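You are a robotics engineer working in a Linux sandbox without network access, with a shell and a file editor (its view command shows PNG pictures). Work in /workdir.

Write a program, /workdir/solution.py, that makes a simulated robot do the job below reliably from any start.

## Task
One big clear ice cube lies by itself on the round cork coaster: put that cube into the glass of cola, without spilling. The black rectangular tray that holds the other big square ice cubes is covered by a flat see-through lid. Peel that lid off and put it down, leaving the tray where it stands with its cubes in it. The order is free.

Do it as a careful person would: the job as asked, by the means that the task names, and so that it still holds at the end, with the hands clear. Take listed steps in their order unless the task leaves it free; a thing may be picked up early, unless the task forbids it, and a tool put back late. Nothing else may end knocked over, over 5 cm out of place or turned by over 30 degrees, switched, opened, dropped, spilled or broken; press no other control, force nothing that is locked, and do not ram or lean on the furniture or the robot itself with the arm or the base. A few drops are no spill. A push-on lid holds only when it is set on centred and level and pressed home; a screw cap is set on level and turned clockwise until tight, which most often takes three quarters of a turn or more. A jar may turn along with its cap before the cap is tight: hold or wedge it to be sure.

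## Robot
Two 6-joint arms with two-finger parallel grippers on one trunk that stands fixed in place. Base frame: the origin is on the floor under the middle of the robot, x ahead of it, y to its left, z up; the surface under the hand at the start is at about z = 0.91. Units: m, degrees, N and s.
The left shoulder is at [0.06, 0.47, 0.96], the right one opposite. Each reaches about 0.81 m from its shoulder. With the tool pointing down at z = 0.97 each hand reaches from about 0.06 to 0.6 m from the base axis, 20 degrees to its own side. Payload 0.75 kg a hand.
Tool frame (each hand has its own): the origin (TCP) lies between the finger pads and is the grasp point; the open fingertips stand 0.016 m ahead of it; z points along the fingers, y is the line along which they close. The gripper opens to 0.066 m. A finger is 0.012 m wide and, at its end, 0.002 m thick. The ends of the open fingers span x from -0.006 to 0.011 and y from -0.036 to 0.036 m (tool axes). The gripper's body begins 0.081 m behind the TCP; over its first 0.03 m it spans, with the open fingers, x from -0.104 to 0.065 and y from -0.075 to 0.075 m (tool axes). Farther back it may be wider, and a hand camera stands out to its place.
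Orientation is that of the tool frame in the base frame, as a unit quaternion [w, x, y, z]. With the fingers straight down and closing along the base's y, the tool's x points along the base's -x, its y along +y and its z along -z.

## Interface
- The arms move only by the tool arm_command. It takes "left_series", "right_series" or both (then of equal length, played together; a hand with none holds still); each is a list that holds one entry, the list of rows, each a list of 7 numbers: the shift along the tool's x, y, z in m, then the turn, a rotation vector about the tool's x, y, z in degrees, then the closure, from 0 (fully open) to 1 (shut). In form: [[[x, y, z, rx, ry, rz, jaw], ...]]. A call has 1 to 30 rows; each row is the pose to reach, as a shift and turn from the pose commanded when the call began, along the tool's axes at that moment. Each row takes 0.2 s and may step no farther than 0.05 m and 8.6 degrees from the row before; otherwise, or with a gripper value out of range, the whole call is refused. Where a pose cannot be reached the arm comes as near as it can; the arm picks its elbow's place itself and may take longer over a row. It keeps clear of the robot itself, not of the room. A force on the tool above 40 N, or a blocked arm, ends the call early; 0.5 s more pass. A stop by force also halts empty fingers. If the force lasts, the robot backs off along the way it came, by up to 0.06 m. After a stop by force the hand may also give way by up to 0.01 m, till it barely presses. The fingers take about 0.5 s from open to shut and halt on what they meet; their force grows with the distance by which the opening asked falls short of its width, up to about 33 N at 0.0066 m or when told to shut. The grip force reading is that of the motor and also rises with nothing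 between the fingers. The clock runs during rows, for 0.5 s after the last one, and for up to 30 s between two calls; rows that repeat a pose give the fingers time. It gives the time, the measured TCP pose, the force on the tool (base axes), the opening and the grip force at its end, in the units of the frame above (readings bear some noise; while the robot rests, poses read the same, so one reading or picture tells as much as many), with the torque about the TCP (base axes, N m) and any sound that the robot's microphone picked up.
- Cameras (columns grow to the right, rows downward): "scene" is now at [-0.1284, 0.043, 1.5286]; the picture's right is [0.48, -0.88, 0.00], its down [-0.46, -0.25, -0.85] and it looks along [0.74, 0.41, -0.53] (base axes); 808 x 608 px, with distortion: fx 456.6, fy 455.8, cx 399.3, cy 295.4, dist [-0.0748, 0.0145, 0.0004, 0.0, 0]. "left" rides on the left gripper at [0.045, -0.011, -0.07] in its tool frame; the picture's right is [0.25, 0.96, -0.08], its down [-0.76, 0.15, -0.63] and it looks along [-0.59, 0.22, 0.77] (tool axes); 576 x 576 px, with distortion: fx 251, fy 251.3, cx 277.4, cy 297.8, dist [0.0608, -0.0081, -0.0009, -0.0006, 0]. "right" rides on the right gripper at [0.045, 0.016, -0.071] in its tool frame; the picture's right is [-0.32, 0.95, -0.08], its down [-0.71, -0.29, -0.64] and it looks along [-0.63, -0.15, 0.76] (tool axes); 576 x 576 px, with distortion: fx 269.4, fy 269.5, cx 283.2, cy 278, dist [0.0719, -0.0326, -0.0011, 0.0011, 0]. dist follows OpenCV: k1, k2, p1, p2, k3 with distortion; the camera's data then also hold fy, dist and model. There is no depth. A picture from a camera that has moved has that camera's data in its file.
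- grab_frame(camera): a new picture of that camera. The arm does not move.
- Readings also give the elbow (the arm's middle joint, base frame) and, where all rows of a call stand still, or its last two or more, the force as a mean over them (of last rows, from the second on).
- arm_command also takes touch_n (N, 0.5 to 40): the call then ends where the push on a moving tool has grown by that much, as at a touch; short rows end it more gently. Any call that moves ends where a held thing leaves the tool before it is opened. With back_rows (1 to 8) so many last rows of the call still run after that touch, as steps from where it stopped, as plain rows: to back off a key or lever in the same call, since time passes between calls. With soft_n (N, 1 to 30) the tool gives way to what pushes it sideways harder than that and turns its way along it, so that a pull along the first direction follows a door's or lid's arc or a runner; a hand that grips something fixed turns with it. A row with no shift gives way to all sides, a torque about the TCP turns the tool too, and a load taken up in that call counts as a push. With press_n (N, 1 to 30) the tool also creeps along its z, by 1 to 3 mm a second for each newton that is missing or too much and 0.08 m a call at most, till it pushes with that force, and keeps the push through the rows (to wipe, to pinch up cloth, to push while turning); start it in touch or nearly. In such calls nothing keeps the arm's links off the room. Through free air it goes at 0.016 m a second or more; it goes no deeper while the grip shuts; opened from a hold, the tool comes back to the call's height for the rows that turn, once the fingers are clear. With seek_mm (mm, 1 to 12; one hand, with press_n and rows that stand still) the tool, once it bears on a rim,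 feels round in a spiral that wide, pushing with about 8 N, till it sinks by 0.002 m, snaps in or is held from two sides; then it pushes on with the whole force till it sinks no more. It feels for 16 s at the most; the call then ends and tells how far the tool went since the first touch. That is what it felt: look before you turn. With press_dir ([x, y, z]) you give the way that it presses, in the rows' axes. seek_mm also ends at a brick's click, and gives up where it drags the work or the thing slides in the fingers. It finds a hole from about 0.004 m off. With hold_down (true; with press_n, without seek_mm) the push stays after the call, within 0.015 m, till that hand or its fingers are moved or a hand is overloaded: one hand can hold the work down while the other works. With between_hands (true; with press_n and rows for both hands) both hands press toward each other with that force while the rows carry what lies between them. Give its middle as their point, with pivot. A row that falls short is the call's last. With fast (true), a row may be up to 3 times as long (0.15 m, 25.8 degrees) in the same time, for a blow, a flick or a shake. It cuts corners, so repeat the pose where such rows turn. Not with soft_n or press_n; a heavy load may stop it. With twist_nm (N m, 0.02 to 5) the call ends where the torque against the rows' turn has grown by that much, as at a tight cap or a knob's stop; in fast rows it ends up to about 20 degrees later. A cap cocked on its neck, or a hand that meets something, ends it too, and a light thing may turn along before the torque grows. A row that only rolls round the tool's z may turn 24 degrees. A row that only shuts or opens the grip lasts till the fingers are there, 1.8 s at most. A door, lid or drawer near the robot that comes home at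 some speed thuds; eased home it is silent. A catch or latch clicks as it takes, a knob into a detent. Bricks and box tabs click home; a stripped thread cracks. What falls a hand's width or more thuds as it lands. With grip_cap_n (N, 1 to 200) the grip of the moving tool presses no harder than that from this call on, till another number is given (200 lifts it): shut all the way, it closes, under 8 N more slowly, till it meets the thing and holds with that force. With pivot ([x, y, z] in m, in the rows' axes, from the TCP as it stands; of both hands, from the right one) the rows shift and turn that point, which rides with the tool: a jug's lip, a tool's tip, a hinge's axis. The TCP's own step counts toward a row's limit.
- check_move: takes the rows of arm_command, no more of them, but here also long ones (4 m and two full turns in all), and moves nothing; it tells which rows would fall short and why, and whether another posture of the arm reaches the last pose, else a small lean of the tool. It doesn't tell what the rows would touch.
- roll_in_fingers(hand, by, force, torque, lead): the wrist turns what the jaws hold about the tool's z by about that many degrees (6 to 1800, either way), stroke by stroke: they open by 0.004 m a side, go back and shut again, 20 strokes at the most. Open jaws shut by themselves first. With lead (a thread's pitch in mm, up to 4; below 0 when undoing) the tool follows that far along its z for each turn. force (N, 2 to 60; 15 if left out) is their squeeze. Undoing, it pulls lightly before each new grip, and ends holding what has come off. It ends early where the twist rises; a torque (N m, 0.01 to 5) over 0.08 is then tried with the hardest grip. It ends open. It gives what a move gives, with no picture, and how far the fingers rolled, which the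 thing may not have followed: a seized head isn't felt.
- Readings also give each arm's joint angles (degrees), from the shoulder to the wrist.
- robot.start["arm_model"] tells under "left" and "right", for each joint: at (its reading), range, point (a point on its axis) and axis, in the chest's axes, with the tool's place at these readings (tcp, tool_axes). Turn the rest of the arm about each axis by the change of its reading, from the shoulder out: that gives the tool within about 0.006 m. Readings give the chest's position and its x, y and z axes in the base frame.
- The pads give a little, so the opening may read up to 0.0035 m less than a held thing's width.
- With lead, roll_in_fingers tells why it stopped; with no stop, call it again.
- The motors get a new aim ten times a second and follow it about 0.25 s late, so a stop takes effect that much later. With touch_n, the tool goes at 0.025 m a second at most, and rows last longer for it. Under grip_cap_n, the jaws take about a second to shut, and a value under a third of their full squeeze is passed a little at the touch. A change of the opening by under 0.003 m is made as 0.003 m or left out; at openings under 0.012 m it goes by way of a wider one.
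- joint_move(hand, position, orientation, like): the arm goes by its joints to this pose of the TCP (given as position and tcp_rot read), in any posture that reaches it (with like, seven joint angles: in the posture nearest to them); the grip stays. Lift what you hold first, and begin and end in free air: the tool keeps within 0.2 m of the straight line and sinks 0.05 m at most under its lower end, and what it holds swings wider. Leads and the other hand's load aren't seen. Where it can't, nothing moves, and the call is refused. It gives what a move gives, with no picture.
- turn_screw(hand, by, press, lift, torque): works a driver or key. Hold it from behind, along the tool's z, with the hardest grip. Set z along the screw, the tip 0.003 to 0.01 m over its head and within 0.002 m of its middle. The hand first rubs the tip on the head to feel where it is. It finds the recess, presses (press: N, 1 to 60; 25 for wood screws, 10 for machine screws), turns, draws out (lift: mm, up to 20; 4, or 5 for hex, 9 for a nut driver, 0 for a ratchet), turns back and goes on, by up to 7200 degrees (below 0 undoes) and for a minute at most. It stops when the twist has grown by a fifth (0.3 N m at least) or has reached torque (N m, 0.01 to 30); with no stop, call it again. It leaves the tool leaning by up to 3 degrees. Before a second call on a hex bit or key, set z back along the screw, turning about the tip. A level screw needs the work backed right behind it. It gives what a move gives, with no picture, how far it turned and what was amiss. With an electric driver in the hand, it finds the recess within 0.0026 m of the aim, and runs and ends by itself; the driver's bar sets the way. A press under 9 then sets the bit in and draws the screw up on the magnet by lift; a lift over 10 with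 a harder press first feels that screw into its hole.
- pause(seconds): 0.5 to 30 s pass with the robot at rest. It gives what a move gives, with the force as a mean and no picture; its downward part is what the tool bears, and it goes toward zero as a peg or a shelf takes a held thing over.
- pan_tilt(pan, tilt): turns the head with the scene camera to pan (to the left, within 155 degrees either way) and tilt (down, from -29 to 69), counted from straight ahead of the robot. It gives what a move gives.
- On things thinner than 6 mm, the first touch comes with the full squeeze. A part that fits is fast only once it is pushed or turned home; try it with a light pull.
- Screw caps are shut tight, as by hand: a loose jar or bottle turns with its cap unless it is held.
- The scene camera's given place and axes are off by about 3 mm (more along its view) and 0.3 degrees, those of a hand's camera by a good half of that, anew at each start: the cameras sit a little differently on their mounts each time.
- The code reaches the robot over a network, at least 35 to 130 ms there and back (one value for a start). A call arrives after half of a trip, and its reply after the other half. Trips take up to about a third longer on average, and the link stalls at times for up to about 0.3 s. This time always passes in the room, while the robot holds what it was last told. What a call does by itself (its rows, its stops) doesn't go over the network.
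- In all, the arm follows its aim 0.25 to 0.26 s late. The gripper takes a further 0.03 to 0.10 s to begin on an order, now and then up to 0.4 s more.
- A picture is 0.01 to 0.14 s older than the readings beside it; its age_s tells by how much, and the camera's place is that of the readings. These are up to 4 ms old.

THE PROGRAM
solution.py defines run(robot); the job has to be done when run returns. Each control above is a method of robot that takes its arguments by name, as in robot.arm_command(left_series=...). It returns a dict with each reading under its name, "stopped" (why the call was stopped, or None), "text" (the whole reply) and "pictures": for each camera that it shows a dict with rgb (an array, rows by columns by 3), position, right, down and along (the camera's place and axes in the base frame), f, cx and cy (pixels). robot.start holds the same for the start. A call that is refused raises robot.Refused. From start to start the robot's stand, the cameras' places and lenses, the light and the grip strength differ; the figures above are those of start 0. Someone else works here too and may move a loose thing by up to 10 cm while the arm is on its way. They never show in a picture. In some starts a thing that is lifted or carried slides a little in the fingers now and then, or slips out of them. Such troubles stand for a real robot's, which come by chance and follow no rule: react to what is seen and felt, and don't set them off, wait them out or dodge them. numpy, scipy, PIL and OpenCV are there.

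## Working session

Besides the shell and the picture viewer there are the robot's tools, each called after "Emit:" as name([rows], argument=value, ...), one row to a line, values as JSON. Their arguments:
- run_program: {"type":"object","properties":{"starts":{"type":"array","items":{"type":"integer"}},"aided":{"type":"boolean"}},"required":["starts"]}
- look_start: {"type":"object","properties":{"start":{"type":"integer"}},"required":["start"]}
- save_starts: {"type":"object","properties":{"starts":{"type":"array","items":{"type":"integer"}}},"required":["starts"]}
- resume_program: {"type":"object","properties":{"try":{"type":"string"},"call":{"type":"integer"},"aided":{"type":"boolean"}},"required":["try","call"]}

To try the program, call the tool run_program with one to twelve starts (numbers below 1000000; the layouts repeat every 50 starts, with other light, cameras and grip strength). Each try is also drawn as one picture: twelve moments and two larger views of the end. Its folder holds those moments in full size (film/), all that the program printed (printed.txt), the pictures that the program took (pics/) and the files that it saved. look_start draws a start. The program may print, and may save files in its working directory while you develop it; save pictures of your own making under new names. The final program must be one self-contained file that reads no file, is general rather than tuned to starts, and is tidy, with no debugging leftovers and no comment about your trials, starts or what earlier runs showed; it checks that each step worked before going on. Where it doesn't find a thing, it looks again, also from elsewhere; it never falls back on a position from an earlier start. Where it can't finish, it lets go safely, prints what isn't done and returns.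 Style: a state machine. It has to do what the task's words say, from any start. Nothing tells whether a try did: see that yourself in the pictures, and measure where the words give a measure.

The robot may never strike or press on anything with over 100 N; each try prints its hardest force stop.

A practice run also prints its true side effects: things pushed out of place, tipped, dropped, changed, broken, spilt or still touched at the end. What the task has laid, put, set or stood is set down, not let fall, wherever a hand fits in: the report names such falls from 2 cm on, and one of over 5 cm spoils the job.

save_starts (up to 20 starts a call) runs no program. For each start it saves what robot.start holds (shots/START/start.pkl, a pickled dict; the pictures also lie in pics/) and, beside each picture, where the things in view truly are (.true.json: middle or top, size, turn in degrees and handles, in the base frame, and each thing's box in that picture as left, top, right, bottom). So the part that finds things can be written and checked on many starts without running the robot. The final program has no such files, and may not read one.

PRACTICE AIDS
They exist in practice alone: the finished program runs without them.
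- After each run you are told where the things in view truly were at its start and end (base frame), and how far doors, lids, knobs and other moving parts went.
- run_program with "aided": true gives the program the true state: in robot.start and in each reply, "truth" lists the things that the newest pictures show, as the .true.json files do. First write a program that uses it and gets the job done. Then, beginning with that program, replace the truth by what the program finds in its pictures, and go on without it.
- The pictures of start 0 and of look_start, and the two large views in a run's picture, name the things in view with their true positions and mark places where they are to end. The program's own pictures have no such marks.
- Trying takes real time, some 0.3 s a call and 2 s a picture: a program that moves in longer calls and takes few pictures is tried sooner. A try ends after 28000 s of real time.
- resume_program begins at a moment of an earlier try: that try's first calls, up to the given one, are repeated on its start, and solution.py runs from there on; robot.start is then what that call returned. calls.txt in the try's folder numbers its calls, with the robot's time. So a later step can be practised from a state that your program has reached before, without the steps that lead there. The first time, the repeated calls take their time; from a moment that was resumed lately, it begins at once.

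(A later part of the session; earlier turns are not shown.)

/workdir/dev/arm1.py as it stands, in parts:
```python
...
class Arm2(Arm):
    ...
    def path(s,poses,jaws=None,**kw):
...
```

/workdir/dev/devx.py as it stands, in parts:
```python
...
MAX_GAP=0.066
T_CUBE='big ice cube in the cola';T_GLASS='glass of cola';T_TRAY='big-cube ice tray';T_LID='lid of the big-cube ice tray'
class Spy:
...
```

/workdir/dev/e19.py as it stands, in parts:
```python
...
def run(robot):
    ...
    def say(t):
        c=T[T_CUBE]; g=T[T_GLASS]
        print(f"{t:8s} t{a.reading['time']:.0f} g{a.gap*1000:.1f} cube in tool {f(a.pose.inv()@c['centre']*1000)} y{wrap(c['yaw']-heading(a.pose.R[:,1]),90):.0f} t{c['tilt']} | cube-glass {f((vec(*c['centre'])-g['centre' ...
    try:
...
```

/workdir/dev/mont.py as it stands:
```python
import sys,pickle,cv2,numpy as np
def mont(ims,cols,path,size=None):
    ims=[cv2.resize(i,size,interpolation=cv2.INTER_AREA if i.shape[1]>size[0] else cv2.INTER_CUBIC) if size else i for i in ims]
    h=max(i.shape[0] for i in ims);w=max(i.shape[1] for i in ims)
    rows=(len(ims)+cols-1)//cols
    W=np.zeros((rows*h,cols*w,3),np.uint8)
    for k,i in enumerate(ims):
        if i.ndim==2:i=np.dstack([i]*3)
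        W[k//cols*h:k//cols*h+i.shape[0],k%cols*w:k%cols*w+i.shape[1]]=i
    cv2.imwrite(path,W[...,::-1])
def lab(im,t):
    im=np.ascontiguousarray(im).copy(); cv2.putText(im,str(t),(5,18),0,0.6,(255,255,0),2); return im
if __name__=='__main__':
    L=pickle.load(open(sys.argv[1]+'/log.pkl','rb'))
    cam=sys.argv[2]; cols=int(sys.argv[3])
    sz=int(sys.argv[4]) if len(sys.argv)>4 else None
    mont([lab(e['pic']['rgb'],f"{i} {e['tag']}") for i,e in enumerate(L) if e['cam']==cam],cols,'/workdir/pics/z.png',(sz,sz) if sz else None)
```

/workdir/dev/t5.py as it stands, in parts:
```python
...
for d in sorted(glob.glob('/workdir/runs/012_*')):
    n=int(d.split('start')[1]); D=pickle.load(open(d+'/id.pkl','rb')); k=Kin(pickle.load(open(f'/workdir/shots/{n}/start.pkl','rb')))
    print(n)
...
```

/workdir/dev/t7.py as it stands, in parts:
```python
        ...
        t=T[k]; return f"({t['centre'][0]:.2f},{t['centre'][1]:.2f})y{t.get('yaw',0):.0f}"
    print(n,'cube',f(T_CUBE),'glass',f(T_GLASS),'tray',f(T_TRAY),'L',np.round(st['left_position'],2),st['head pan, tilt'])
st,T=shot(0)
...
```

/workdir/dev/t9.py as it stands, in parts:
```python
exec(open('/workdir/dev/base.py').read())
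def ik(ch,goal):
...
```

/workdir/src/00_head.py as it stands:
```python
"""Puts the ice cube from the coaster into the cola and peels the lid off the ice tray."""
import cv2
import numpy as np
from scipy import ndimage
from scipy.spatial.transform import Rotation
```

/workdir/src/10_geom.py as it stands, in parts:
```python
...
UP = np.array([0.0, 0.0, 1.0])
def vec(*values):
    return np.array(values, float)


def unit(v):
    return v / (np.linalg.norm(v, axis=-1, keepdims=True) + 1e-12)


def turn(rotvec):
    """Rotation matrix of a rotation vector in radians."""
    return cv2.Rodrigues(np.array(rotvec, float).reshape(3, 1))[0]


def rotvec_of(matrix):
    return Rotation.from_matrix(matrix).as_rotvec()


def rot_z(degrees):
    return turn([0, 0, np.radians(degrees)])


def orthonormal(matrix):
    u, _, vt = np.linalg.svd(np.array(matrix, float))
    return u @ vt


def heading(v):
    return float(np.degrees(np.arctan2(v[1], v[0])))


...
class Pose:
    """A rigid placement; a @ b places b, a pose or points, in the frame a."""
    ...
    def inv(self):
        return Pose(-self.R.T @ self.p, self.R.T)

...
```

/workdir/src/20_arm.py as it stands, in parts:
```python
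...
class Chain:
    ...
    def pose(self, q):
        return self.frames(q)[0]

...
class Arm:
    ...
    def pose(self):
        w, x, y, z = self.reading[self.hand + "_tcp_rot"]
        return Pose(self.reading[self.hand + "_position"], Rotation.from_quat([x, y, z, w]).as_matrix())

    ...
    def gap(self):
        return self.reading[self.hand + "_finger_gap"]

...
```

View /workdir/pics/z.png

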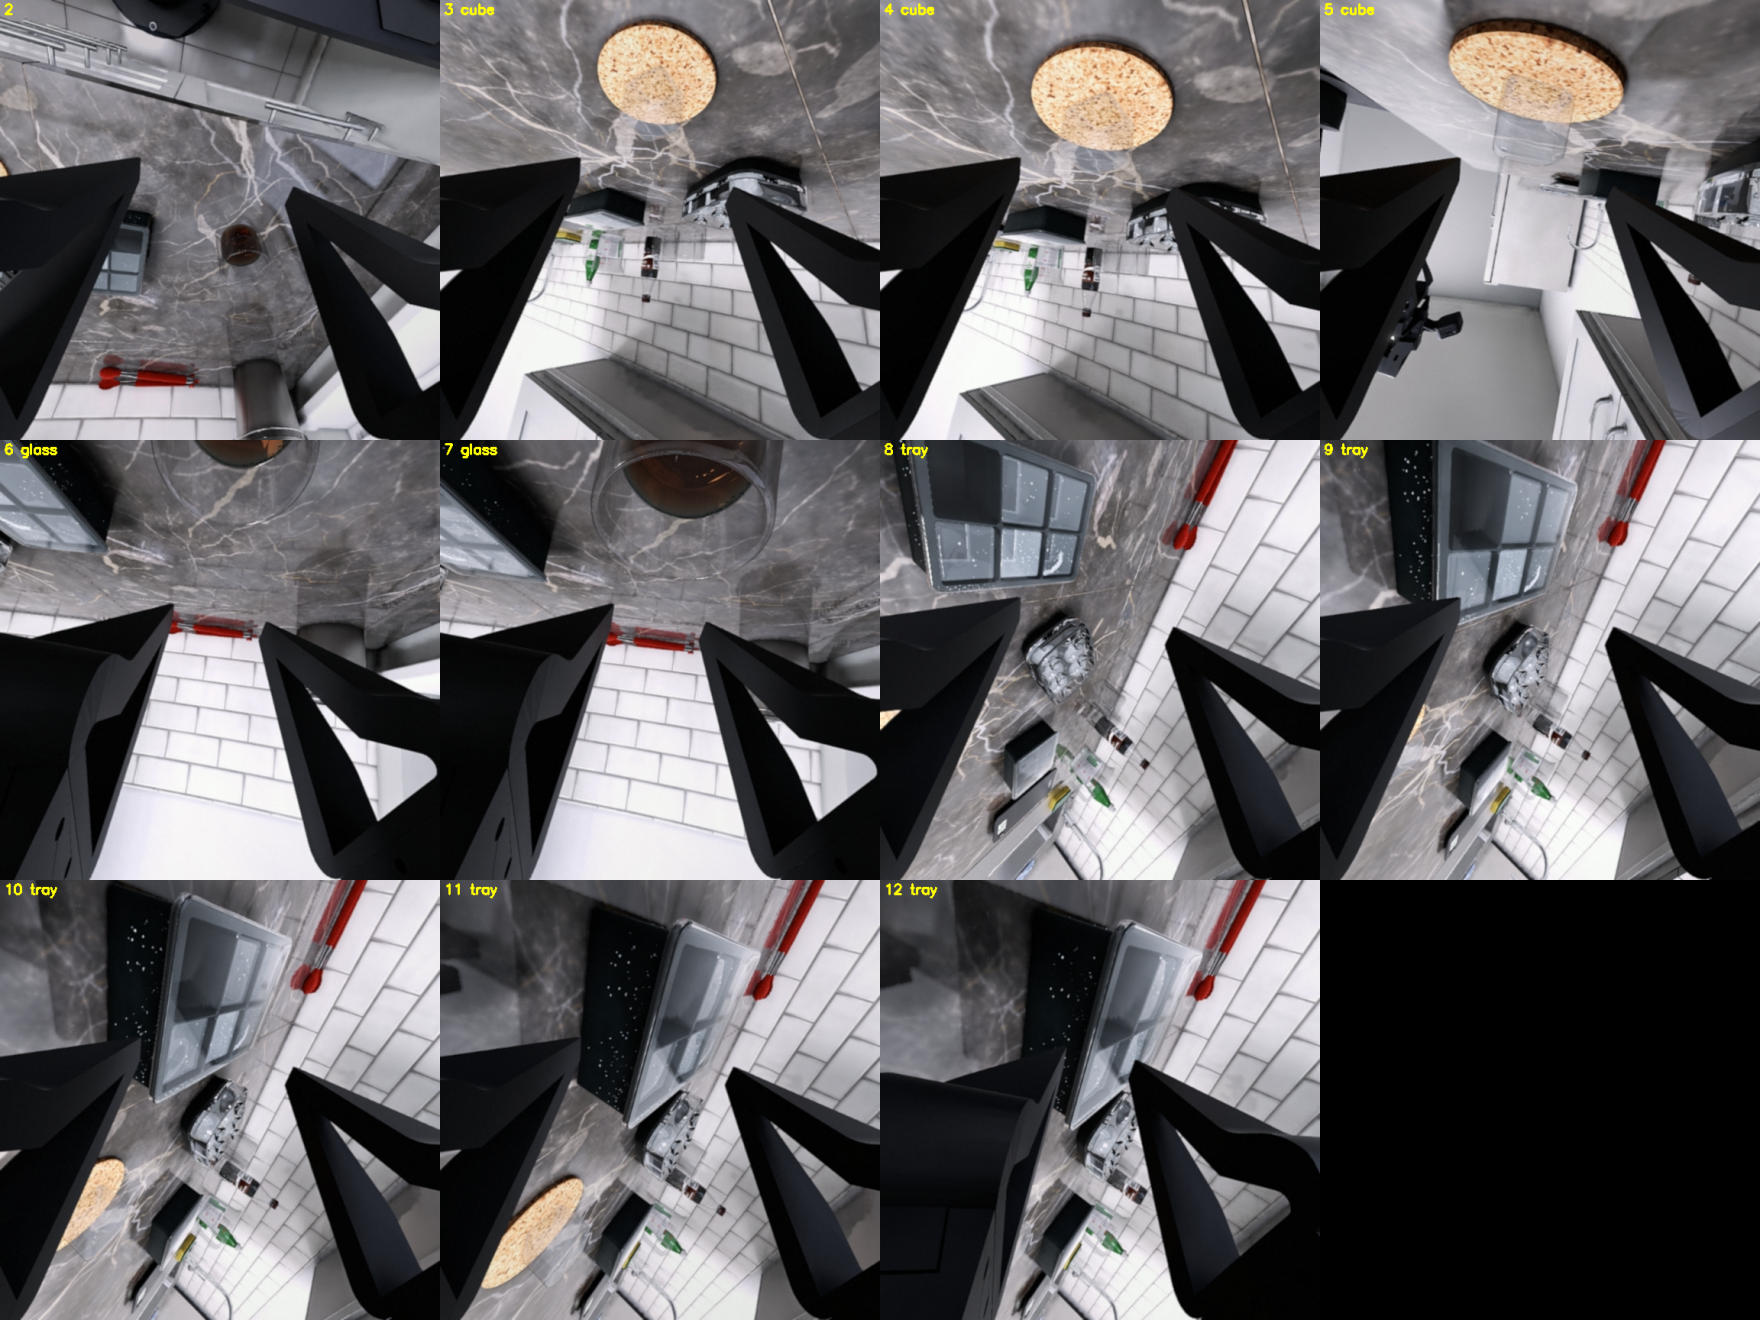

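```bash
cd /workdir && cat > src/30_view.py <<'E'


# ---------------------------------------------------------------- pictures

def blur(image, sigma):
    return cv2.GaussianBlur(image, (0, 0), sigma)


def gradient(image, sigma):
    """The gradient as complex numbers, x + iy."""
    smooth = blur(image, sigma)
    return (cv2.Scharr(smooth, cv2.CV_32F, 1, 0) + 1j * cv2.Scharr(smooth, cv2.CV_32F, 0, 1)) / 32


def rising_edges(image, noise):
    """Gradients measured against their surroundings."""
    g = gradient(image, 0.8)
    return g / np.sqrt(4 * blur(np.abs(g) ** 2, 5) + noise ** 2)


class View:
    """One picture with its camera; pixels are complex numbers, column + i * row."""

    def __init__(self, picture, hand=None, gap=0.0):
        self.rgb = np.asarray(picture["rgb"], np.float32)
        axes = np.array([picture[name] for name in ("right", "down", "along")]).T
        self.pose = Pose(picture["position"], orthonormal(axes))
        self.focal = picture["f"], picture.get("fy", picture["f"])
        self.centre = picture["cx"] + 1j * picture["cy"]
        self.dist = picture.get("dist", np.zeros(5))
        self.hand = hand
        self.free = np.ones(self.rgb.shape[:2], np.float32)
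        if hand is not None:
            for side in (-1, 1):
                corners = hand @ ((FINGER_HULL + [0, gap / 2, 0]) * [1, side, 1])
                pixels = self.project(corners, distort=False)
                cv2.fillConvexPoly(self.free, cv2.convexHull(np.int32(np.c_[pixels.real, pixels.imag])), 0)

    def project(self, points, distort=True):
        local = (np.asarray(points) - self.pose.p) @ self.pose.R
        depth = np.maximum(local[..., 2], 2e-3)
        x, y = local[..., 0] / depth, local[..., 1] / depth
        if distort:
            k1, k2, p1, p2, k3 = self.dist
            x, y = np.clip(x, -3, 3), np.clip(y, -3, 3)
            r2 = np.minimum(x * x + y * y, 2.5)
            radial = 1 + r2 * (k1 + r2 * (k2 + r2 * k3))
            x, y = (x * radial + 2 * p1 * x * y + p2 * (r2 + 2 * x * x),
                    y * radial + 2 * p2 * x * y + p1 * (r2 + 2 * y * y))
        return self.centre + x * self.focal[0] + 1j * y * self.focal[1]

    def sample(self, image, pixels):
        """The image at a table of pixels; zero outside the picture."""
        if np.iscomplexobj(image):
            return self.sample(image.real, pixels) + 1j * self.sample(image.imag, pixels)
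        return cv2.remap(np.float32(image), np.float32(pixels.real), np.float32(pixels.imag), cv2.INTER_LINEAR)

    @cached_property
    def balanced(self):
        """Logarithms of the colours, without the cast and the exposure of the mostly grey room."""
        logs = np.log(self.rgb + 12)
        light = logs.mean(axis=2)
        middling = (self.free > 0) & (light > np.log(55)) & (light < np.log(200))
        if middling.sum() < 1000:
            middling = self.free > 0
        return logs - np.median((logs - light[..., None])[middling], axis=0) - np.median(light[middling])

    @cached_property
    def light(self):
        return self.balanced.mean(axis=2)

    @cached_property
    def warmth(self):
        return self.balanced[..., 0] - self.balanced[..., 2]

    @cached_property
    def light_edges(self):
        return rising_edges(self.light, 0.03)

    @cached_property
    def cork_edges(self):
        return rising_edges(self.light + np.minimum(self.warmth, 0.3), 0.08)

    @cached_property
    def cola_edges(self):
        return rising_edges(np.minimum(self.warmth, 0.4) - self.light, 0.06)

    @cached_property
    def any_edges(self):
        """Squared gradients, which point alike for edges and thin lines of either sign."""
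        squared = gradient(self.light, 0.7) ** 2 + 3 * gradient(self.warmth, 1.2) ** 2
        return squared / (0.6 * np.abs(squared) + 0.6 * blur(np.abs(squared), 3) + 0.004 ** 2)


class Contour:
    """Points along an outline, each with a step along it and one to the side on which the edge rises."""

    def __init__(self, edges, points, along, rising, weight=1.0):
        self.edges, self.weight = edges, weight
        self.points, self.along, self.rising = np.broadcast_arrays(points, along, rising)

    def trace(self, view, pose, offsets):
        """Points, their normals in the picture, and the edge strength at offsets along these."""
        points = pose @ self.points
        pixels = view.project(points)
        normals = 1j * (view.project(pose @ (self.points + 1e-4 * self.along)) - pixels)
        rising = view.project(pose @ (self.points + 1e-4 * self.rising)) - pixels
        normals *= np.where((rising * normals.conj()).real < 0, -1, 1) / (np.abs(normals) + 1e-12)
        table = pixels[:, None] + normals[:, None] * offsets
        order = 2 if self.edges == "any_edges" else 1
        strength = (view.sample(getattr(view, self.edges), table) * normals.conj()[:, None] ** order).real
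        return points, normals, strength, self.weight * view.sample(view.free, table)


def fit(view, shape, guess, shift, swing):
    """The pose near the guess at which the shape's contours best follow the edges, and how well they do.

    shift (m) and swing (degrees) are the doubts about the guess along and about the base's axes.
    """
    random = np.random.default_rng(0)
    pivot = guess.p if view.hand is None else view.hand.p
    doubt = np.r_[np.broadcast_to(shift, 3), np.radians(np.broadcast_to(swing, 3))]

    def moved(change):
        R = turn(change[3:] * doubt[3:])
        return Pose(pivot - R @ pivot + change[:3] * doubt[:3], R) @ guess

    def traced(pose, offsets):
        parts = [contour.trace(view, pose, offsets) for contour in shape(pose.inv() @ view.pose.p)]
        return [np.concatenate(column) for column in zip(*parts)]

    change = np.zeros(6)
    for reach in (60, 14, 5):
        offsets = np.linspace(-reach, reach, 121)
        points, normals, strength, seen = traced(moved(change), offsets)
        motions = [np.eye(3)[k] + 0 * points for k in range(3)] + [np.cross(a, points - pivot) for a in np.eye(3)]
        slopes = np.array([((view.project(points + 1e-4 * m) - view.project(points)) * normals.conj()).real
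                           for m in motions]) * doubt[:, None] / 1e-4
        used = seen[:, 60] > 0
        if used.sum() < 20:
            return guess, 0.0
        slopes, gains = slopes[:, used], (strength * seen)[used] / seen[:, 60].sum()
        metric = slopes @ slopes.T / used.sum()
        mean, spread = change, np.linalg.inv(np.eye(6) + metric / (reach / 3) ** 2)
        for _ in range(12):
            width = 0.22 * np.sqrt(np.trace(metric @ spread)) * 60 / reach
            table = ndimage.gaussian_filter1d(ndimage.maximum_filter1d(gains, 1 + 2 * int(width)), width + 0.3)
            trials = random.multivariate_normal(mean, spread, 1500)
            columns = np.clip(np.rint((trials - change) @ slopes * 60 / reach + 60).astype(int), 0, 120)
            scores = table[np.arange(len(table)), columns].sum(axis=1) - 0.003 * (trials ** 2).sum(axis=1)
            best = trials[np.argsort(scores)[-100:]]
            mean, spread = best.mean(axis=0), 0.8 * np.cov(best.T) + 0.2 * spread
        change = mean
    _, _, strength, seen = traced(moved(change), np.zeros(1))
    return moved(change), float((strength * seen).sum() / max(seen.sum(), 0.4 * len(seen)))
E
sed -i 's/^import cv2/from functools import cached_property\n\nimport cv2/' src/00_head.py
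cat > src/05_const.py <<'E'

MAX_GAP = 0.066
FINGER_HULL = np.array([(x * side, y, z) for side in (-1, 1) for x, y, z in
                        [(0.008, -0.002, 0.018), (0.008, 0.005, 0.018), (0.028, -0.002, -0.055), (0.028, 0.028, -0.055)]])
E
cat > dev/base.py <<'E'
import sys,pickle,json,glob,time
for f in sorted(glob.glob('/workdir/src/*.py')): exec(compile(open(f).read(),f,'exec'))
np.set_printoptions(precision=4, suppress=True, linewidth=170)
sys.path.insert(0,'/workdir/dev')
from mont import mont,lab
T_CUBE='big ice cube in the cola';T_GLASS='glass of cola';T_TRAY='big-cube ice tray';T_LID='lid of the big-cube ice tray'
def shot(n):
    st=pickle.load(open(f'/workdir/shots/{n}/start.pkl','rb')); T={}
    for c in('left','right','scene'):
        for t in json.load(open(f'/workdir/shots/{n}/pics/000_{c}.true.json'))['things']: T[t['name']]=t
    return st,T
class Fake:
    def __init__(s,st): s.start=st
def mkview(e):
    if e['cam']=='scene': return View(e['pic'])
    r=e['read']; h=e['cam']; w,x,y,z=r[h+'_tcp_rot']
    return View(e['pic'],Pose(r[h+'_position'],Rotation.from_quat([x,y,z,w]).as_matrix()),r[h+'_finger_gap'])
def logs(pat,tags=None):
    for p in sorted(sum((glob.glob(f'/workdir/runs/{q}/log.pkl') for q in pat.split(',')),[])):
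        for i,e in enumerate(pickle.load(open(p,'rb'))):
            if tags is None or e['tag'] in tags.split(','): yield p.split('/')[-2].replace('_start','/')+f':{i}',e
def tpose(t,top=True): return Pose(vec(*t['centre'][:2],t['foot_top_z'][int(top)]),rot_z(t['yaw']))
def overlay(v,sets,size=440,pad=1.25,gamma=.7,mask=False):
    px=[v.project(P) for P,_ in sets]; a=px[0]; a=np.clip(a.real,0,v.rgb.shape[1])+1j*np.clip(a.imag,0,v.rgb.shape[0])
    c=(a.real.max()+a.real.min())/2+1j*(a.imag.max()+a.imag.min())/2; w=max(np.ptp(a.real),np.ptp(a.imag),20)*pad; k=size/w; o=c-w/2*(1+1j)
    rgb=255*(v.rgb/255)**gamma
    if mask: rgb[...,2]+=(1-v.free)*60
    im=cv2.warpAffine(rgb.clip(0,255).astype(np.uint8),np.array([[k,0,-k*o.real],[0,k,-k*o.imag]]),(size,size),flags=cv2.INTER_CUBIC)
    for a,(_,col) in zip(px,sets):
        if col is None: continue
        for p in (a-o)*k*16: cv2.circle(im,(int(p.real),int(p.imag)),10,col,-1,cv2.LINE_AA,4)
    return im
def pts(shape,pose,v): return np.concatenate([pose@c.points for c in shape(pose.inv()@v.pose.p)])
fm=lambda v,k=1000:' '.join(f'{x*k:5.1f}' for x in np.ravel(v))
Z='/workdir/pics/z.png'
E
cat > src/40_things.py <<'E'


# ---------------------------------------------------------------- the things' outlines, as seen from an eye in their own frames

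def segment(edges, start, end, rising, weight=1.0):
    start, end = vec(*start), vec(*end)
    count = int(np.linalg.norm(end - start) / 0.004) + 2
    return Contour(edges, np.linspace(start, end, count), unit(end - start), vec(*rising), weight)


def circle(edges, radius, z=0.0, weight=1.0, angles=np.arange(0, 360, 3)):
    out = np.c_[np.cos(np.radians(angles)), np.sin(np.radians(angles)), 0 * angles]
    return Contour(edges, radius * out + z * UP, np.cross(UP, out), -out, weight)
E
cat > dev/t11.py <<'E'
exec(open('/workdir/dev/base.py').read())
ims=[]
for n,e in logs('024_start0,024_start4','tray'):
    v=mkview(e); P=tpose(e['truth'][T_TRAY])@np.array([(x,y,z) for x in(-.083,.083) for y in(-.056,.056) for z in(0,-.051)])
    ims.append(overlay(v,[(P,None)],640,1.15,.55,mask=True))
mont([ims[i] for i in (1,2,4,6,7,8)],3,Z)
E
python3 dev/t11.py
```

```text
(no output)
```

View /workdir/pics/z.png

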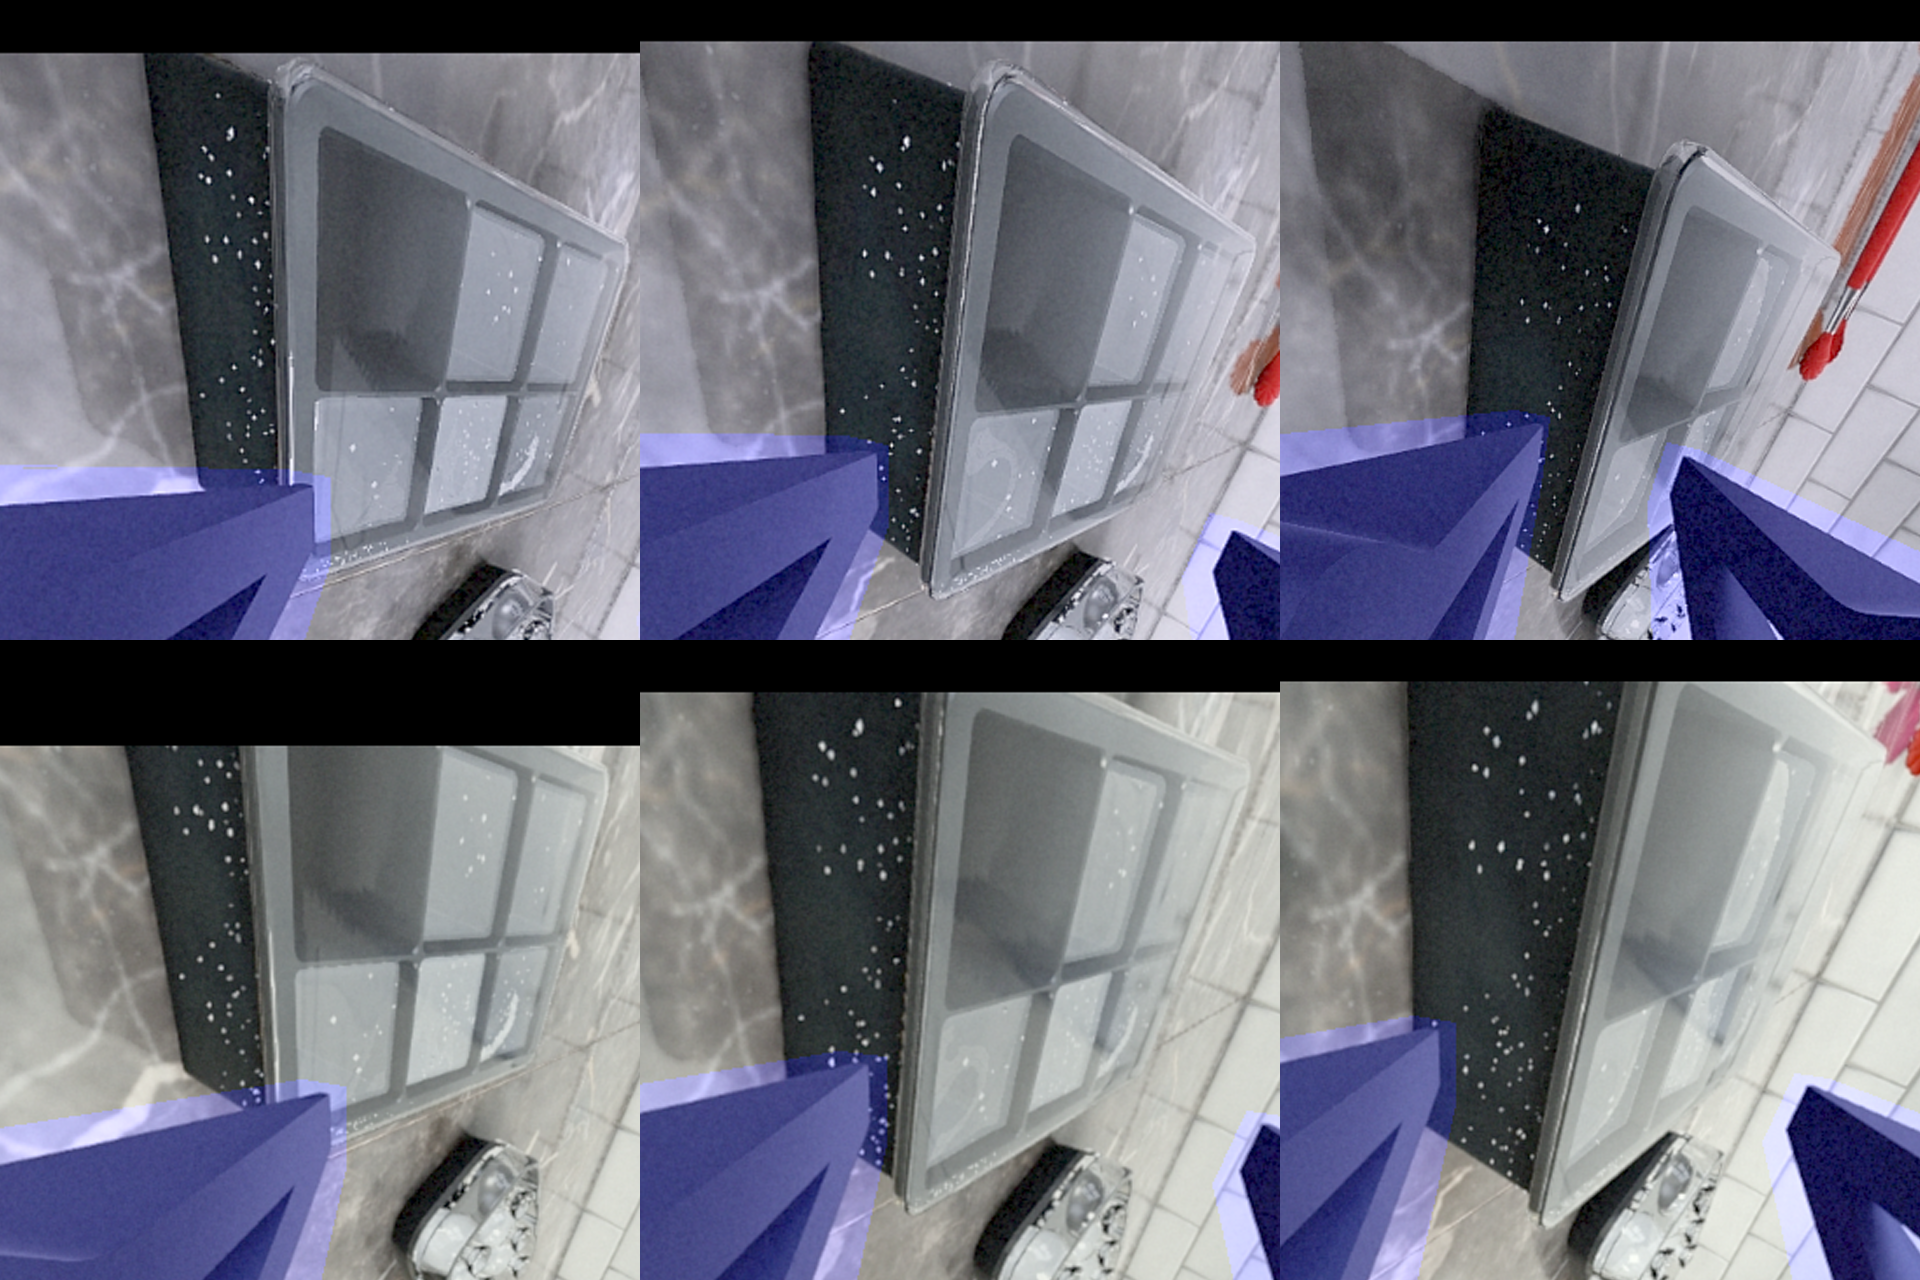

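```bash
cd /workdir && cat > dev/tray0.py <<'E'
PAR=dict(px=.0515,py=.0515,c=.0235,ci=.022,zi=.003,ax=.077,ay=.050,bx=.079,by=.052,sx=.0845,sy=.0575,sz=.0045,ox=.0845,oy=.0575,oz=.001)
def tray_shape(eye):
    p=PAR; out=[]
    for n in (vec(1,0,0),vec(0,1,0),vec(-1,0,0),vec(0,-1,0)):
        t=np.cross(UP,n)
        def side(edges,half,z,rising,w=1.,c=vec(0,0,0),trim=.008):
            half=vec(*half,0); m=c+n*half+z*UP; l=abs(t@half)-trim
            out.append(segment(edges,m-l*t,m+l*t,rising,w))
        if eye@n>abs(n@vec(p['sx'],p['sy'],0))+.2*eye[2]:
            side('light_edges',(p['ax'],p['ay']),-.051,n,2.)
            side('light_edges',(p['sx'],p['sy']),-p['sz'],UP,2.)
        else: side('any_edges',(p['ox'],p['oy']),p['oz'],n,.7)
        for i in(-1,0,1):
            for j in(-.5,.5):
                c=vec(i*p['px'],j*p['py'],0)
                if (eye-c)@n>p['c']: side('light_edges',(p['c'],p['c']),0,-n,1.,c,.005)
                else: side('light_edges',(p['ci'],p['ci']),-p['zi'],-n,1.,c,.005)
    for sx in(-1,1):
        for sy in(-1,1):
            if (sx*eye[0]>p['ax'])!=(sy*eye[1]>p['ay']):
                rc=.004; a=vec(sx*(p['ax']-rc),sy*(p['ay']-rc),-.049); b=vec(sx*(p['bx']-rc),sy*(p['by']-rc),-.016)
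                o=unit(np.cross(UP,eye-a)); o*=np.sign(o@vec(sx,sy,0))
                out.append(segment('light_edges',a+rc*o,b+rc*o,o,3.))
    return out
E
cat > dev/t12.py <<'E'
exec(open('/workdir/dev/base.py').read()); exec(open('/workdir/dev/tray0.py').read())
ims=[]
for n,e in logs('024_start*','tray'):
    v=mkview(e); G=tpose(e['truth'][T_TRAY]); t=time.time()
    P,s=fit(v,tray_shape,G,.008,3)
    print(n,f'{s:.2f}',fm(G.inv()@(P@vec(-.083,0,0))-vec(-.083,0,0)),fm(np.degrees(rotvec_of(P.R@G.R.T)),1),f'{time.time()-t:.1f}s')
    ims.append(lab(overlay(v,[(pts(tray_shape,P,v),(255,0,0))],380,1.15,.6),n))
mont(ims,5,Z)
E
python3 dev/t12.py
```

```text
024/0:8 0.64   3.0  10.0   6.2   1.7   1.1  -1.7 0.2s
024/0:9 0.61   4.6   3.8   5.2   2.6  -1.6  -1.1 0.2s
024/0:10 0.59   4.5   0.8   8.9   3.1   0.1  -1.3 0.2s
024/0:11 0.46   3.9  -1.7   8.6   2.9  -0.5  -1.4 0.3s
024/0:12 0.43   4.3  -1.8   8.4   3.0  -0.5  -1.2 0.2s
024/2:8 0.64   1.9   6.4   2.6   1.3   0.3  -0.3 0.2s
024/2:9 0.60   2.7   2.2   3.8   2.1  -0.6  -0.1 0.2s
024/2:10 0.51   2.8   0.7   3.9   2.0  -0.1  -0.4 0.2s
024/2:11 0.44   2.5  -1.0   3.9   1.6  -0.7  -0.8 0.2s
024/2:12 0.42   2.2  -1.1   4.2   1.6  -0.7  -0.8 0.2s
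024/4:8 0.62  -0.1   7.6  -0.2   0.9   1.4  -2.1 0.2s
024/4:9 0.61   2.0   5.5   1.2   1.7   0.8  -2.4 0.2s
024/4:10 0.52   2.3   0.8   1.1   3.0   0.8  -1.2 0.2s
024/4:11 0.42   2.1   1.9   2.4   2.2   0.2  -2.0 0.2s
024/4:12 0.42   2.4   3.5   2.7   1.6   0.2  -3.2 0.2s
```

View /workdir/pics/z.png

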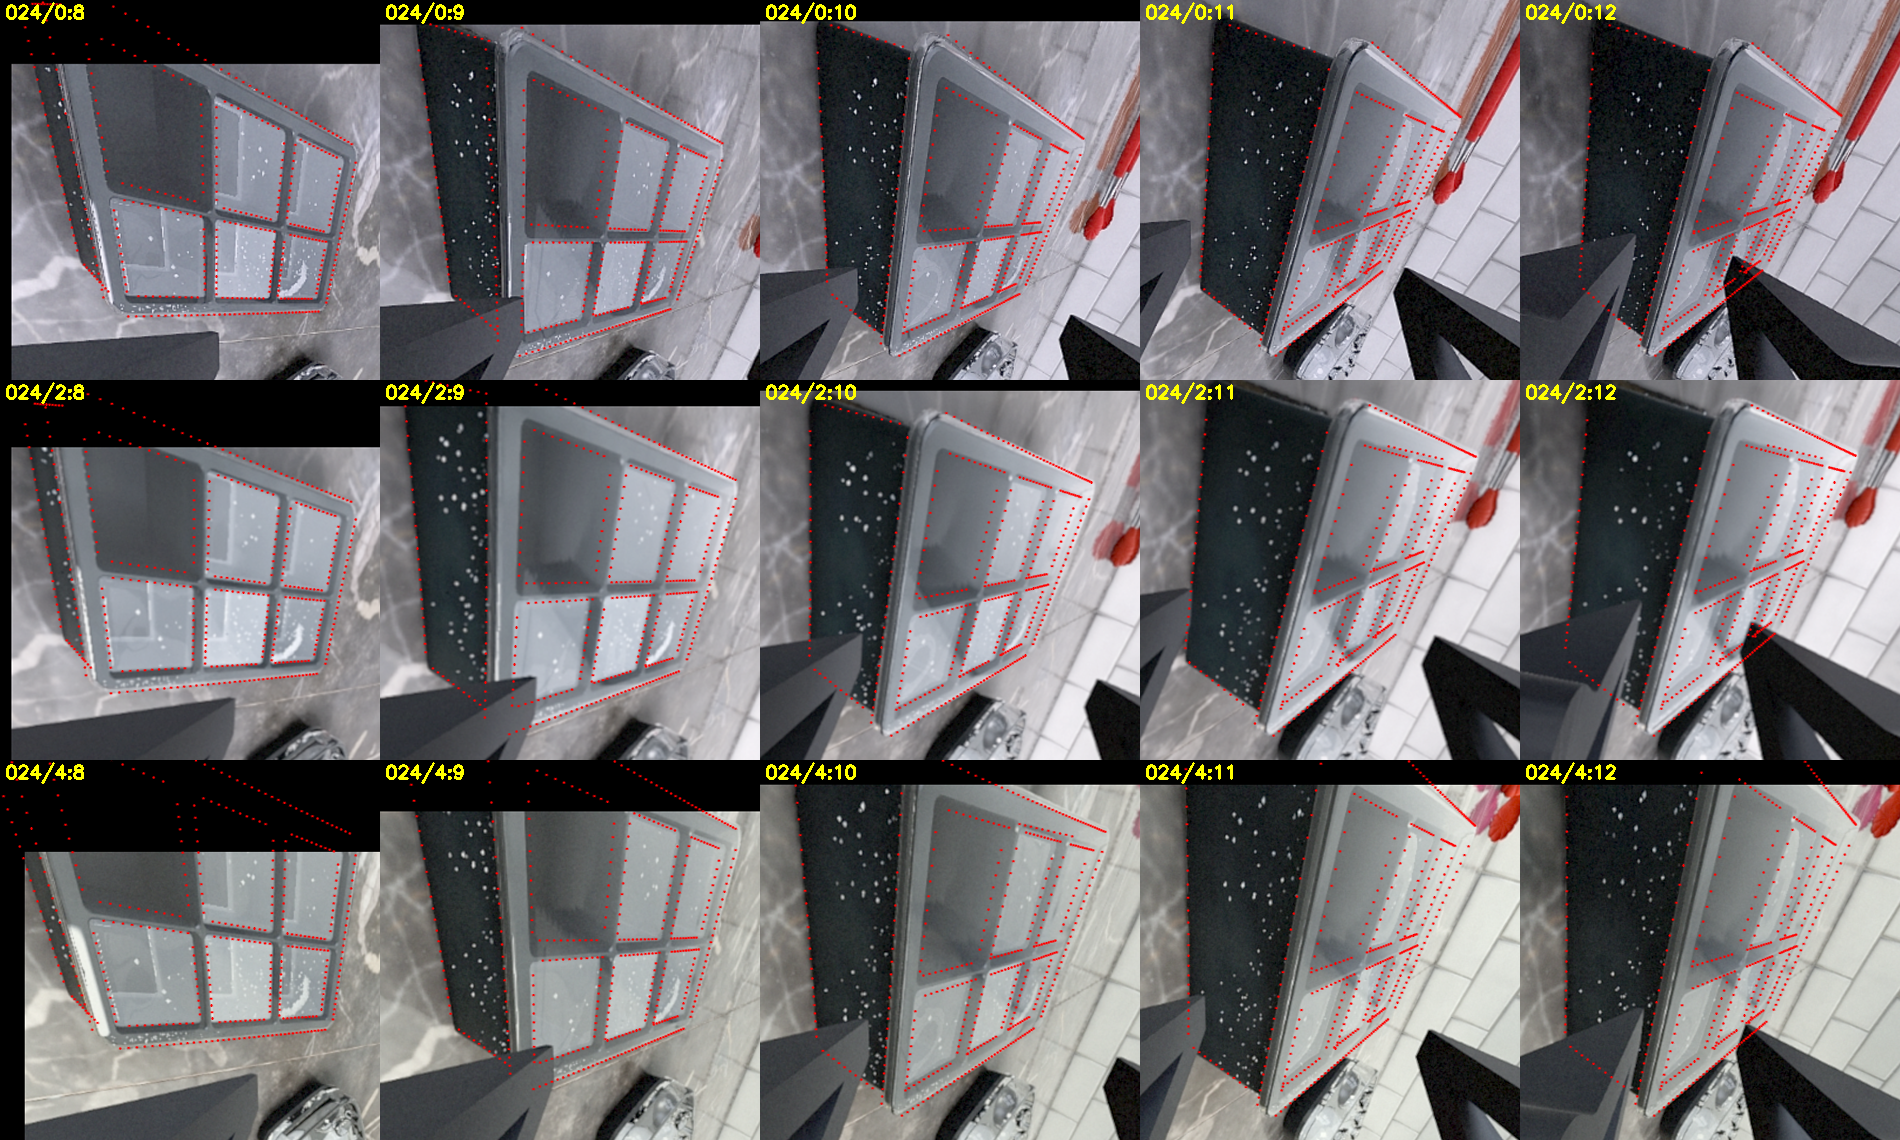

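```bash
cd /workdir && cat > dev/t13.py <<'E'
exec(open('/workdir/dev/base.py').read()); exec(open('/workdir/dev/tray0.py').read())
cv2.setNumThreads(1)
D=[]
for n,e in list(logs('024_start*','tray'))+list(logs('003_start0,004_start*')):
    if e['cam']!='left' or T_TRAY not in e['truth']: continue
    v=mkview(e); G=tpose(e['truth'][T_TRAY])
    if np.linalg.norm(G.p-v.pose.p)>.3: continue
    P,s=fit(v,tray_shape,G,.008,3)
    if s>.35: D.append([v,P]); print(n,s)
def score(keep=False):
    t=0
    for d in D:
        P,s=fit(d[0],tray_shape,d[1],.004,2); t+=s
        if keep: d[1]=P
    return t/len(D)
for step in(.0008,.0008,.0004,.0004):
    best=score(True); best=score()
    for k in PAR:
        if k in('ox','oy'): continue
        for sg in(1,-1):
            ok=False
            while True:
                PAR[k]+=sg*step; s=score()
                if s>best: best=s; ok=True
                else: PAR[k]-=sg*step; break
            if ok: break
    print(best,{k:round(v,4) for k,v in PAR.items()},flush=True)
E
OMP_NUM_THREADS=1 nohup python3 dev/t13.py > dev/t13.out 2>&1 &
cat > dev/t14.py <<'E'
exec(open('/workdir/dev/base.py').read())
ims=[]
for n,e in list(logs('024_start0,024_start4','glass'))+list(logs('023_start2','over'))+list(logs('024_start0','park')):
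    v=mkview(e); P=tpose(e['truth'][T_GLASS])@np.r_[circle('',.0435).points,circle('',.0435,-.092).points]
    ims.append(lab(overlay(v,[(P,None)],480,1.15,.7),n))
mont(ims,4,Z)
E
python3 dev/t14.py
```

```text
(no output)
```

View /workdir/pics/z.png

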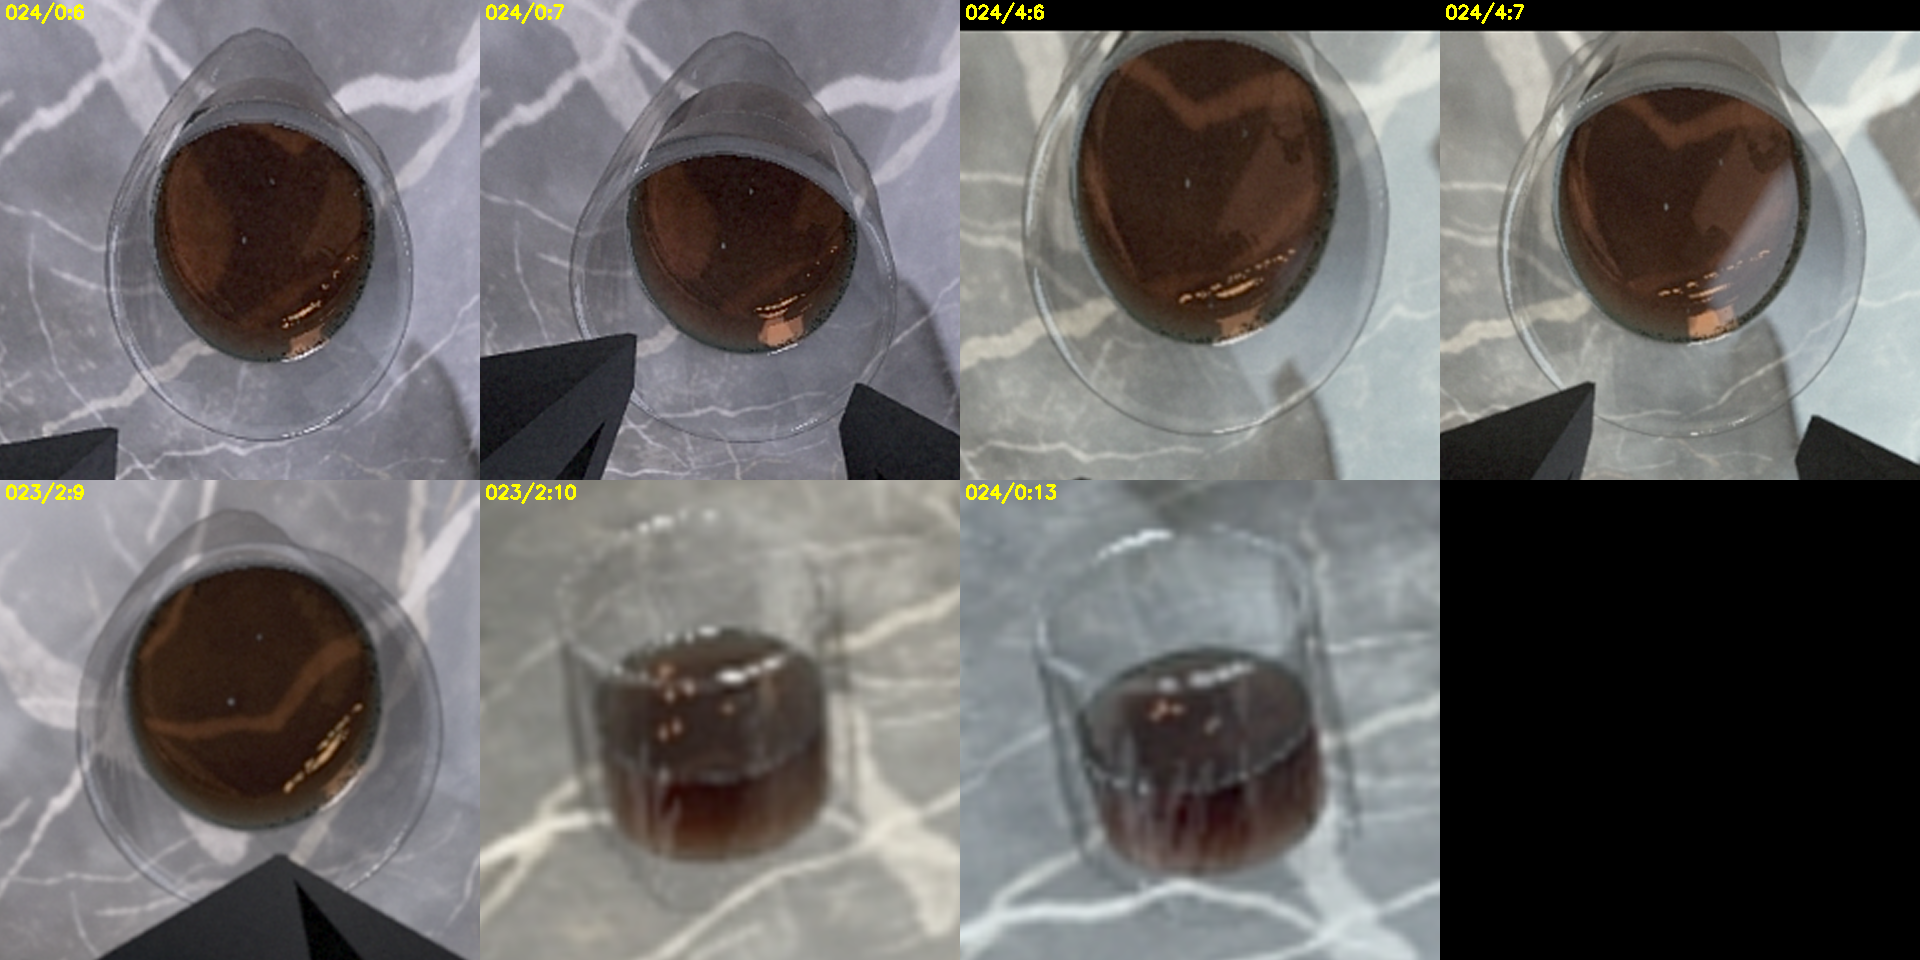

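```bash
cd /workdir && cat > dev/t15.py <<'E'
exec(open('/workdir/dev/base.py').read())
rs=np.arange(.026,.048,.0005); zs=np.arange(.012,-.1,-.001)
acc=np.zeros((4,len(zs),len(rs)))
for n in range(38):
    st,T=shot(n); v=View(st['pictures']['scene']); G=tpose(T[T_GLASS]); h=heading(G.inv()@v.pose.p)
    far=h+180+np.arange(-90,91,6.); near=far+180
    M=np.zeros_like(acc)
    for k,(ed,an) in enumerate((('cola_edges',far),('cola_edges',near),('any_edges',far),('any_edges',near))):
        for j,r in enumerate(rs):
            c=circle(ed,r,0,1,an); P=(c.points[None]+zs[:,None,None]*UP).reshape(-1,3)
            c=Contour(ed,P,np.tile(c.along,(len(zs),1)),np.tile(c.rising,(len(zs),1)))
            M[k,:,j]=c.trace(v,G,np.zeros(1))[2].reshape(len(zs),-1).mean(1)
    acc+=M/38
    if n<14: print(n,*[f"z{zs[i]*1e3:.0f} r{rs[j]*1e3:.1f} {m.max():.2f} |" for m in M[:2] for i,j in [np.unravel_index(m.argmax(),m.shape)]])
print(*[f"z{zs[i]*1e3:.0f} r{rs[j]*1e3:.1f} {m.max():.2f} |" for m in list(acc)+[acc[2][:25]] for i,j in [np.unravel_index(m.argmax(),m.shape)]])
E
python3 dev/t15.py; cat dev/t13.out | tail -3
```

```text
0 z-39 r28.5 0.62 | z-76 r35.0 0.69 |
1 z-39 r26.5 0.66 | z-84 r26.0 0.76 |
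2 z-36 r29.5 0.68 | z-78 r28.0 0.78 |
3 z-39 r26.0 0.42 | z-74 r26.5 0.75 |
4 z-43 r30.5 0.52 | z-63 r31.0 0.53 |
5 z-35 r31.0 0.66 | z-77 r28.0 0.87 |
6 z-56 r39.0 0.39 | z-71 r33.5 0.76 |
7 z-41 r30.0 0.63 | z-84 r28.5 0.80 |
8 z-48 r35.5 0.71 | z-82 r33.5 0.87 |
9 z-48 r30.0 0.65 | z-86 r28.5 0.78 |
10 z-41 r32.0 0.58 | z-78 r30.0 0.77 |
11 z-85 r26.0 0.51 | z-81 r26.0 0.80 |
12 z-33 r26.0 0.51 | z-75 r32.0 0.83 |
13 z-56 r38.5 0.45 | z-71 r39.5 0.69 |
z-41 r33.5 0.39 | z-74 r31.5 0.62 | z-42 r33.0 0.45 | z-74 r31.0 0.77 | z1 r38.5 0.18 |
```

```bash
cd /workdir && cat > dev/glass0.py <<'E'
GP=dict(r=.040,ri=.038,rc=.034,zc=-.043,rb=.031,zb=-.077)
def glass_shape(eye):
    p=GP; h=heading(eye)
    if np.linalg.norm(eye)>.4:
        return [circle('any_edges',(p['r']+p['ri'])/2),circle('cola_edges',p['rc'],p['zc'],1,h+np.arange(90,270,3.)),circle('cola_edges',p['rb'],p['zb'],1,h+np.arange(-90,90,3.))]
    return [circle('any_edges',p['r']),circle('any_edges',p['ri']),circle('cola_edges',p['rc'],p['zc'],1,h+np.arange(70,290,3.))]
E
cat > dev/t16.py <<'E'
exec(open('/workdir/dev/base.py').read()); exec(open('/workdir/dev/glass0.py').read())
cv2.setNumThreads(1)
D=[]
for n,e in list(logs('024_start*','glass,park'))+list(logs('023_start*','over'))+list(logs('003_start0')):
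    if e['cam']=='right' or T_GLASS not in e['truth']: continue
    v=mkview(e); G=tpose(e['truth'][T_GLASS])
    if e['cam']=='left' and np.linalg.norm(G.p-v.pose.p)>.22: continue
    D.append([v,G,n])
def f(v,G): return fit(v,glass_shape,G,*((.008,3) if v.hand else (.004,.01)))
score=lambda: np.mean([f(*d[:2])[1] for d in D])
for step in(.001,.001,.0005,.0003):
    best=score()
    for k in GP:
        for sg in(1,-1):
            ok=False
            while True:
                GP[k]+=sg*step*(2 if k[0]=='z' else 1); s=score()
                if s>best: best=s; ok=True
                else: GP[k]-=sg*step*(2 if k[0]=='z' else 1); break
            if ok: break
    print(best,{k:round(v,4) for k,v in GP.items()},flush=True)
ims=[]
for v,G,n in D:
    P,s=f(v,G); print(n,f'{s:.2f}',fm(P.p-G.p),fm(np.degrees(rotvec_of(P.R@G.R.T)),1))
    ims.append(lab(overlay(v,[(pts(glass_shape,P,v)[::3],(255,0,0))],320,1.2,.7),n))
mont(ims,6,Z)
E
OMP_NUM_THREADS=1 python3 dev/t16.py; tail -3 dev/t13.out
```

```text
0.6713606733556374 {'r': 0.042, 'ri': 0.038, 'rc': 0.036, 'zc': -0.043, 'rb': 0.032, 'zb': -0.075}
0.6733369503426024 {'r': 0.042, 'ri': 0.038, 'rc': 0.036, 'zc': -0.041, 'rb': 0.032, 'zb': -0.073}
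0.6944774467339189 {'r': 0.042, 'ri': 0.038, 'rc': 0.035, 'zc': -0.039, 'rb': 0.033, 'zb': -0.072}
0.6960452235276684 {'r': 0.042, 'ri': 0.038, 'rc': 0.035, 'zc': -0.0378, 'rb': 0.0333, 'zb': -0.0708}
024/0:6 0.75  -1.7   4.3  -2.9   2.0   2.6   0.0
024/0:7 0.76  -0.6   2.4  -2.6   1.8   2.0   0.1
024/0:13 0.63  -4.5   0.1  -4.2   0.0   0.0  -0.0
024/2:6 0.65   1.9   3.3  -5.3   1.7   1.5   0.2
024/2:7 0.62   2.1   1.8  -4.7   1.9   1.6  -0.0
024/2:13 0.67   0.5   4.7  -1.7  -0.0   0.0  -0.0
024/4:6 0.78  -0.6   0.7  -5.0   1.1   2.1   0.0
024/4:7 0.73   0.1   0.2  -4.8   1.3   1.9  -0.1
024/4:13 0.64  -7.0  10.4   2.2   0.0  -0.0   0.0
023/2:9 0.78   0.9   4.1  -4.2   1.1   1.6   0.2
023/2:10 0.66  -1.3   3.8  -2.4   0.0  -0.0   0.0
023/5:9 0.74   4.2  -7.5  -2.8  -1.3  -1.2   0.0
023/5:10 0.64  -0.4   2.9  -1.8  -0.0  -0.0  -0.0
024/4:11 0.4247172926795505
024/4:12 0.41593518865117973
0.5940639493672645 {'px': 0.0523, 'py': 0.0499, 'c': 0.0259, 'ci': 0.022, 'zi': 0.0038, 'ax': 0.0778, 'ay': 0.0516, 'bx': 0.079, 'by': 0.052, 'sx': 0.0845, 'sy': 0.0583, 'sz': 0.0045, 'ox': 0.0845, 'oy': 0.0575, 'oz': 0.001}
```

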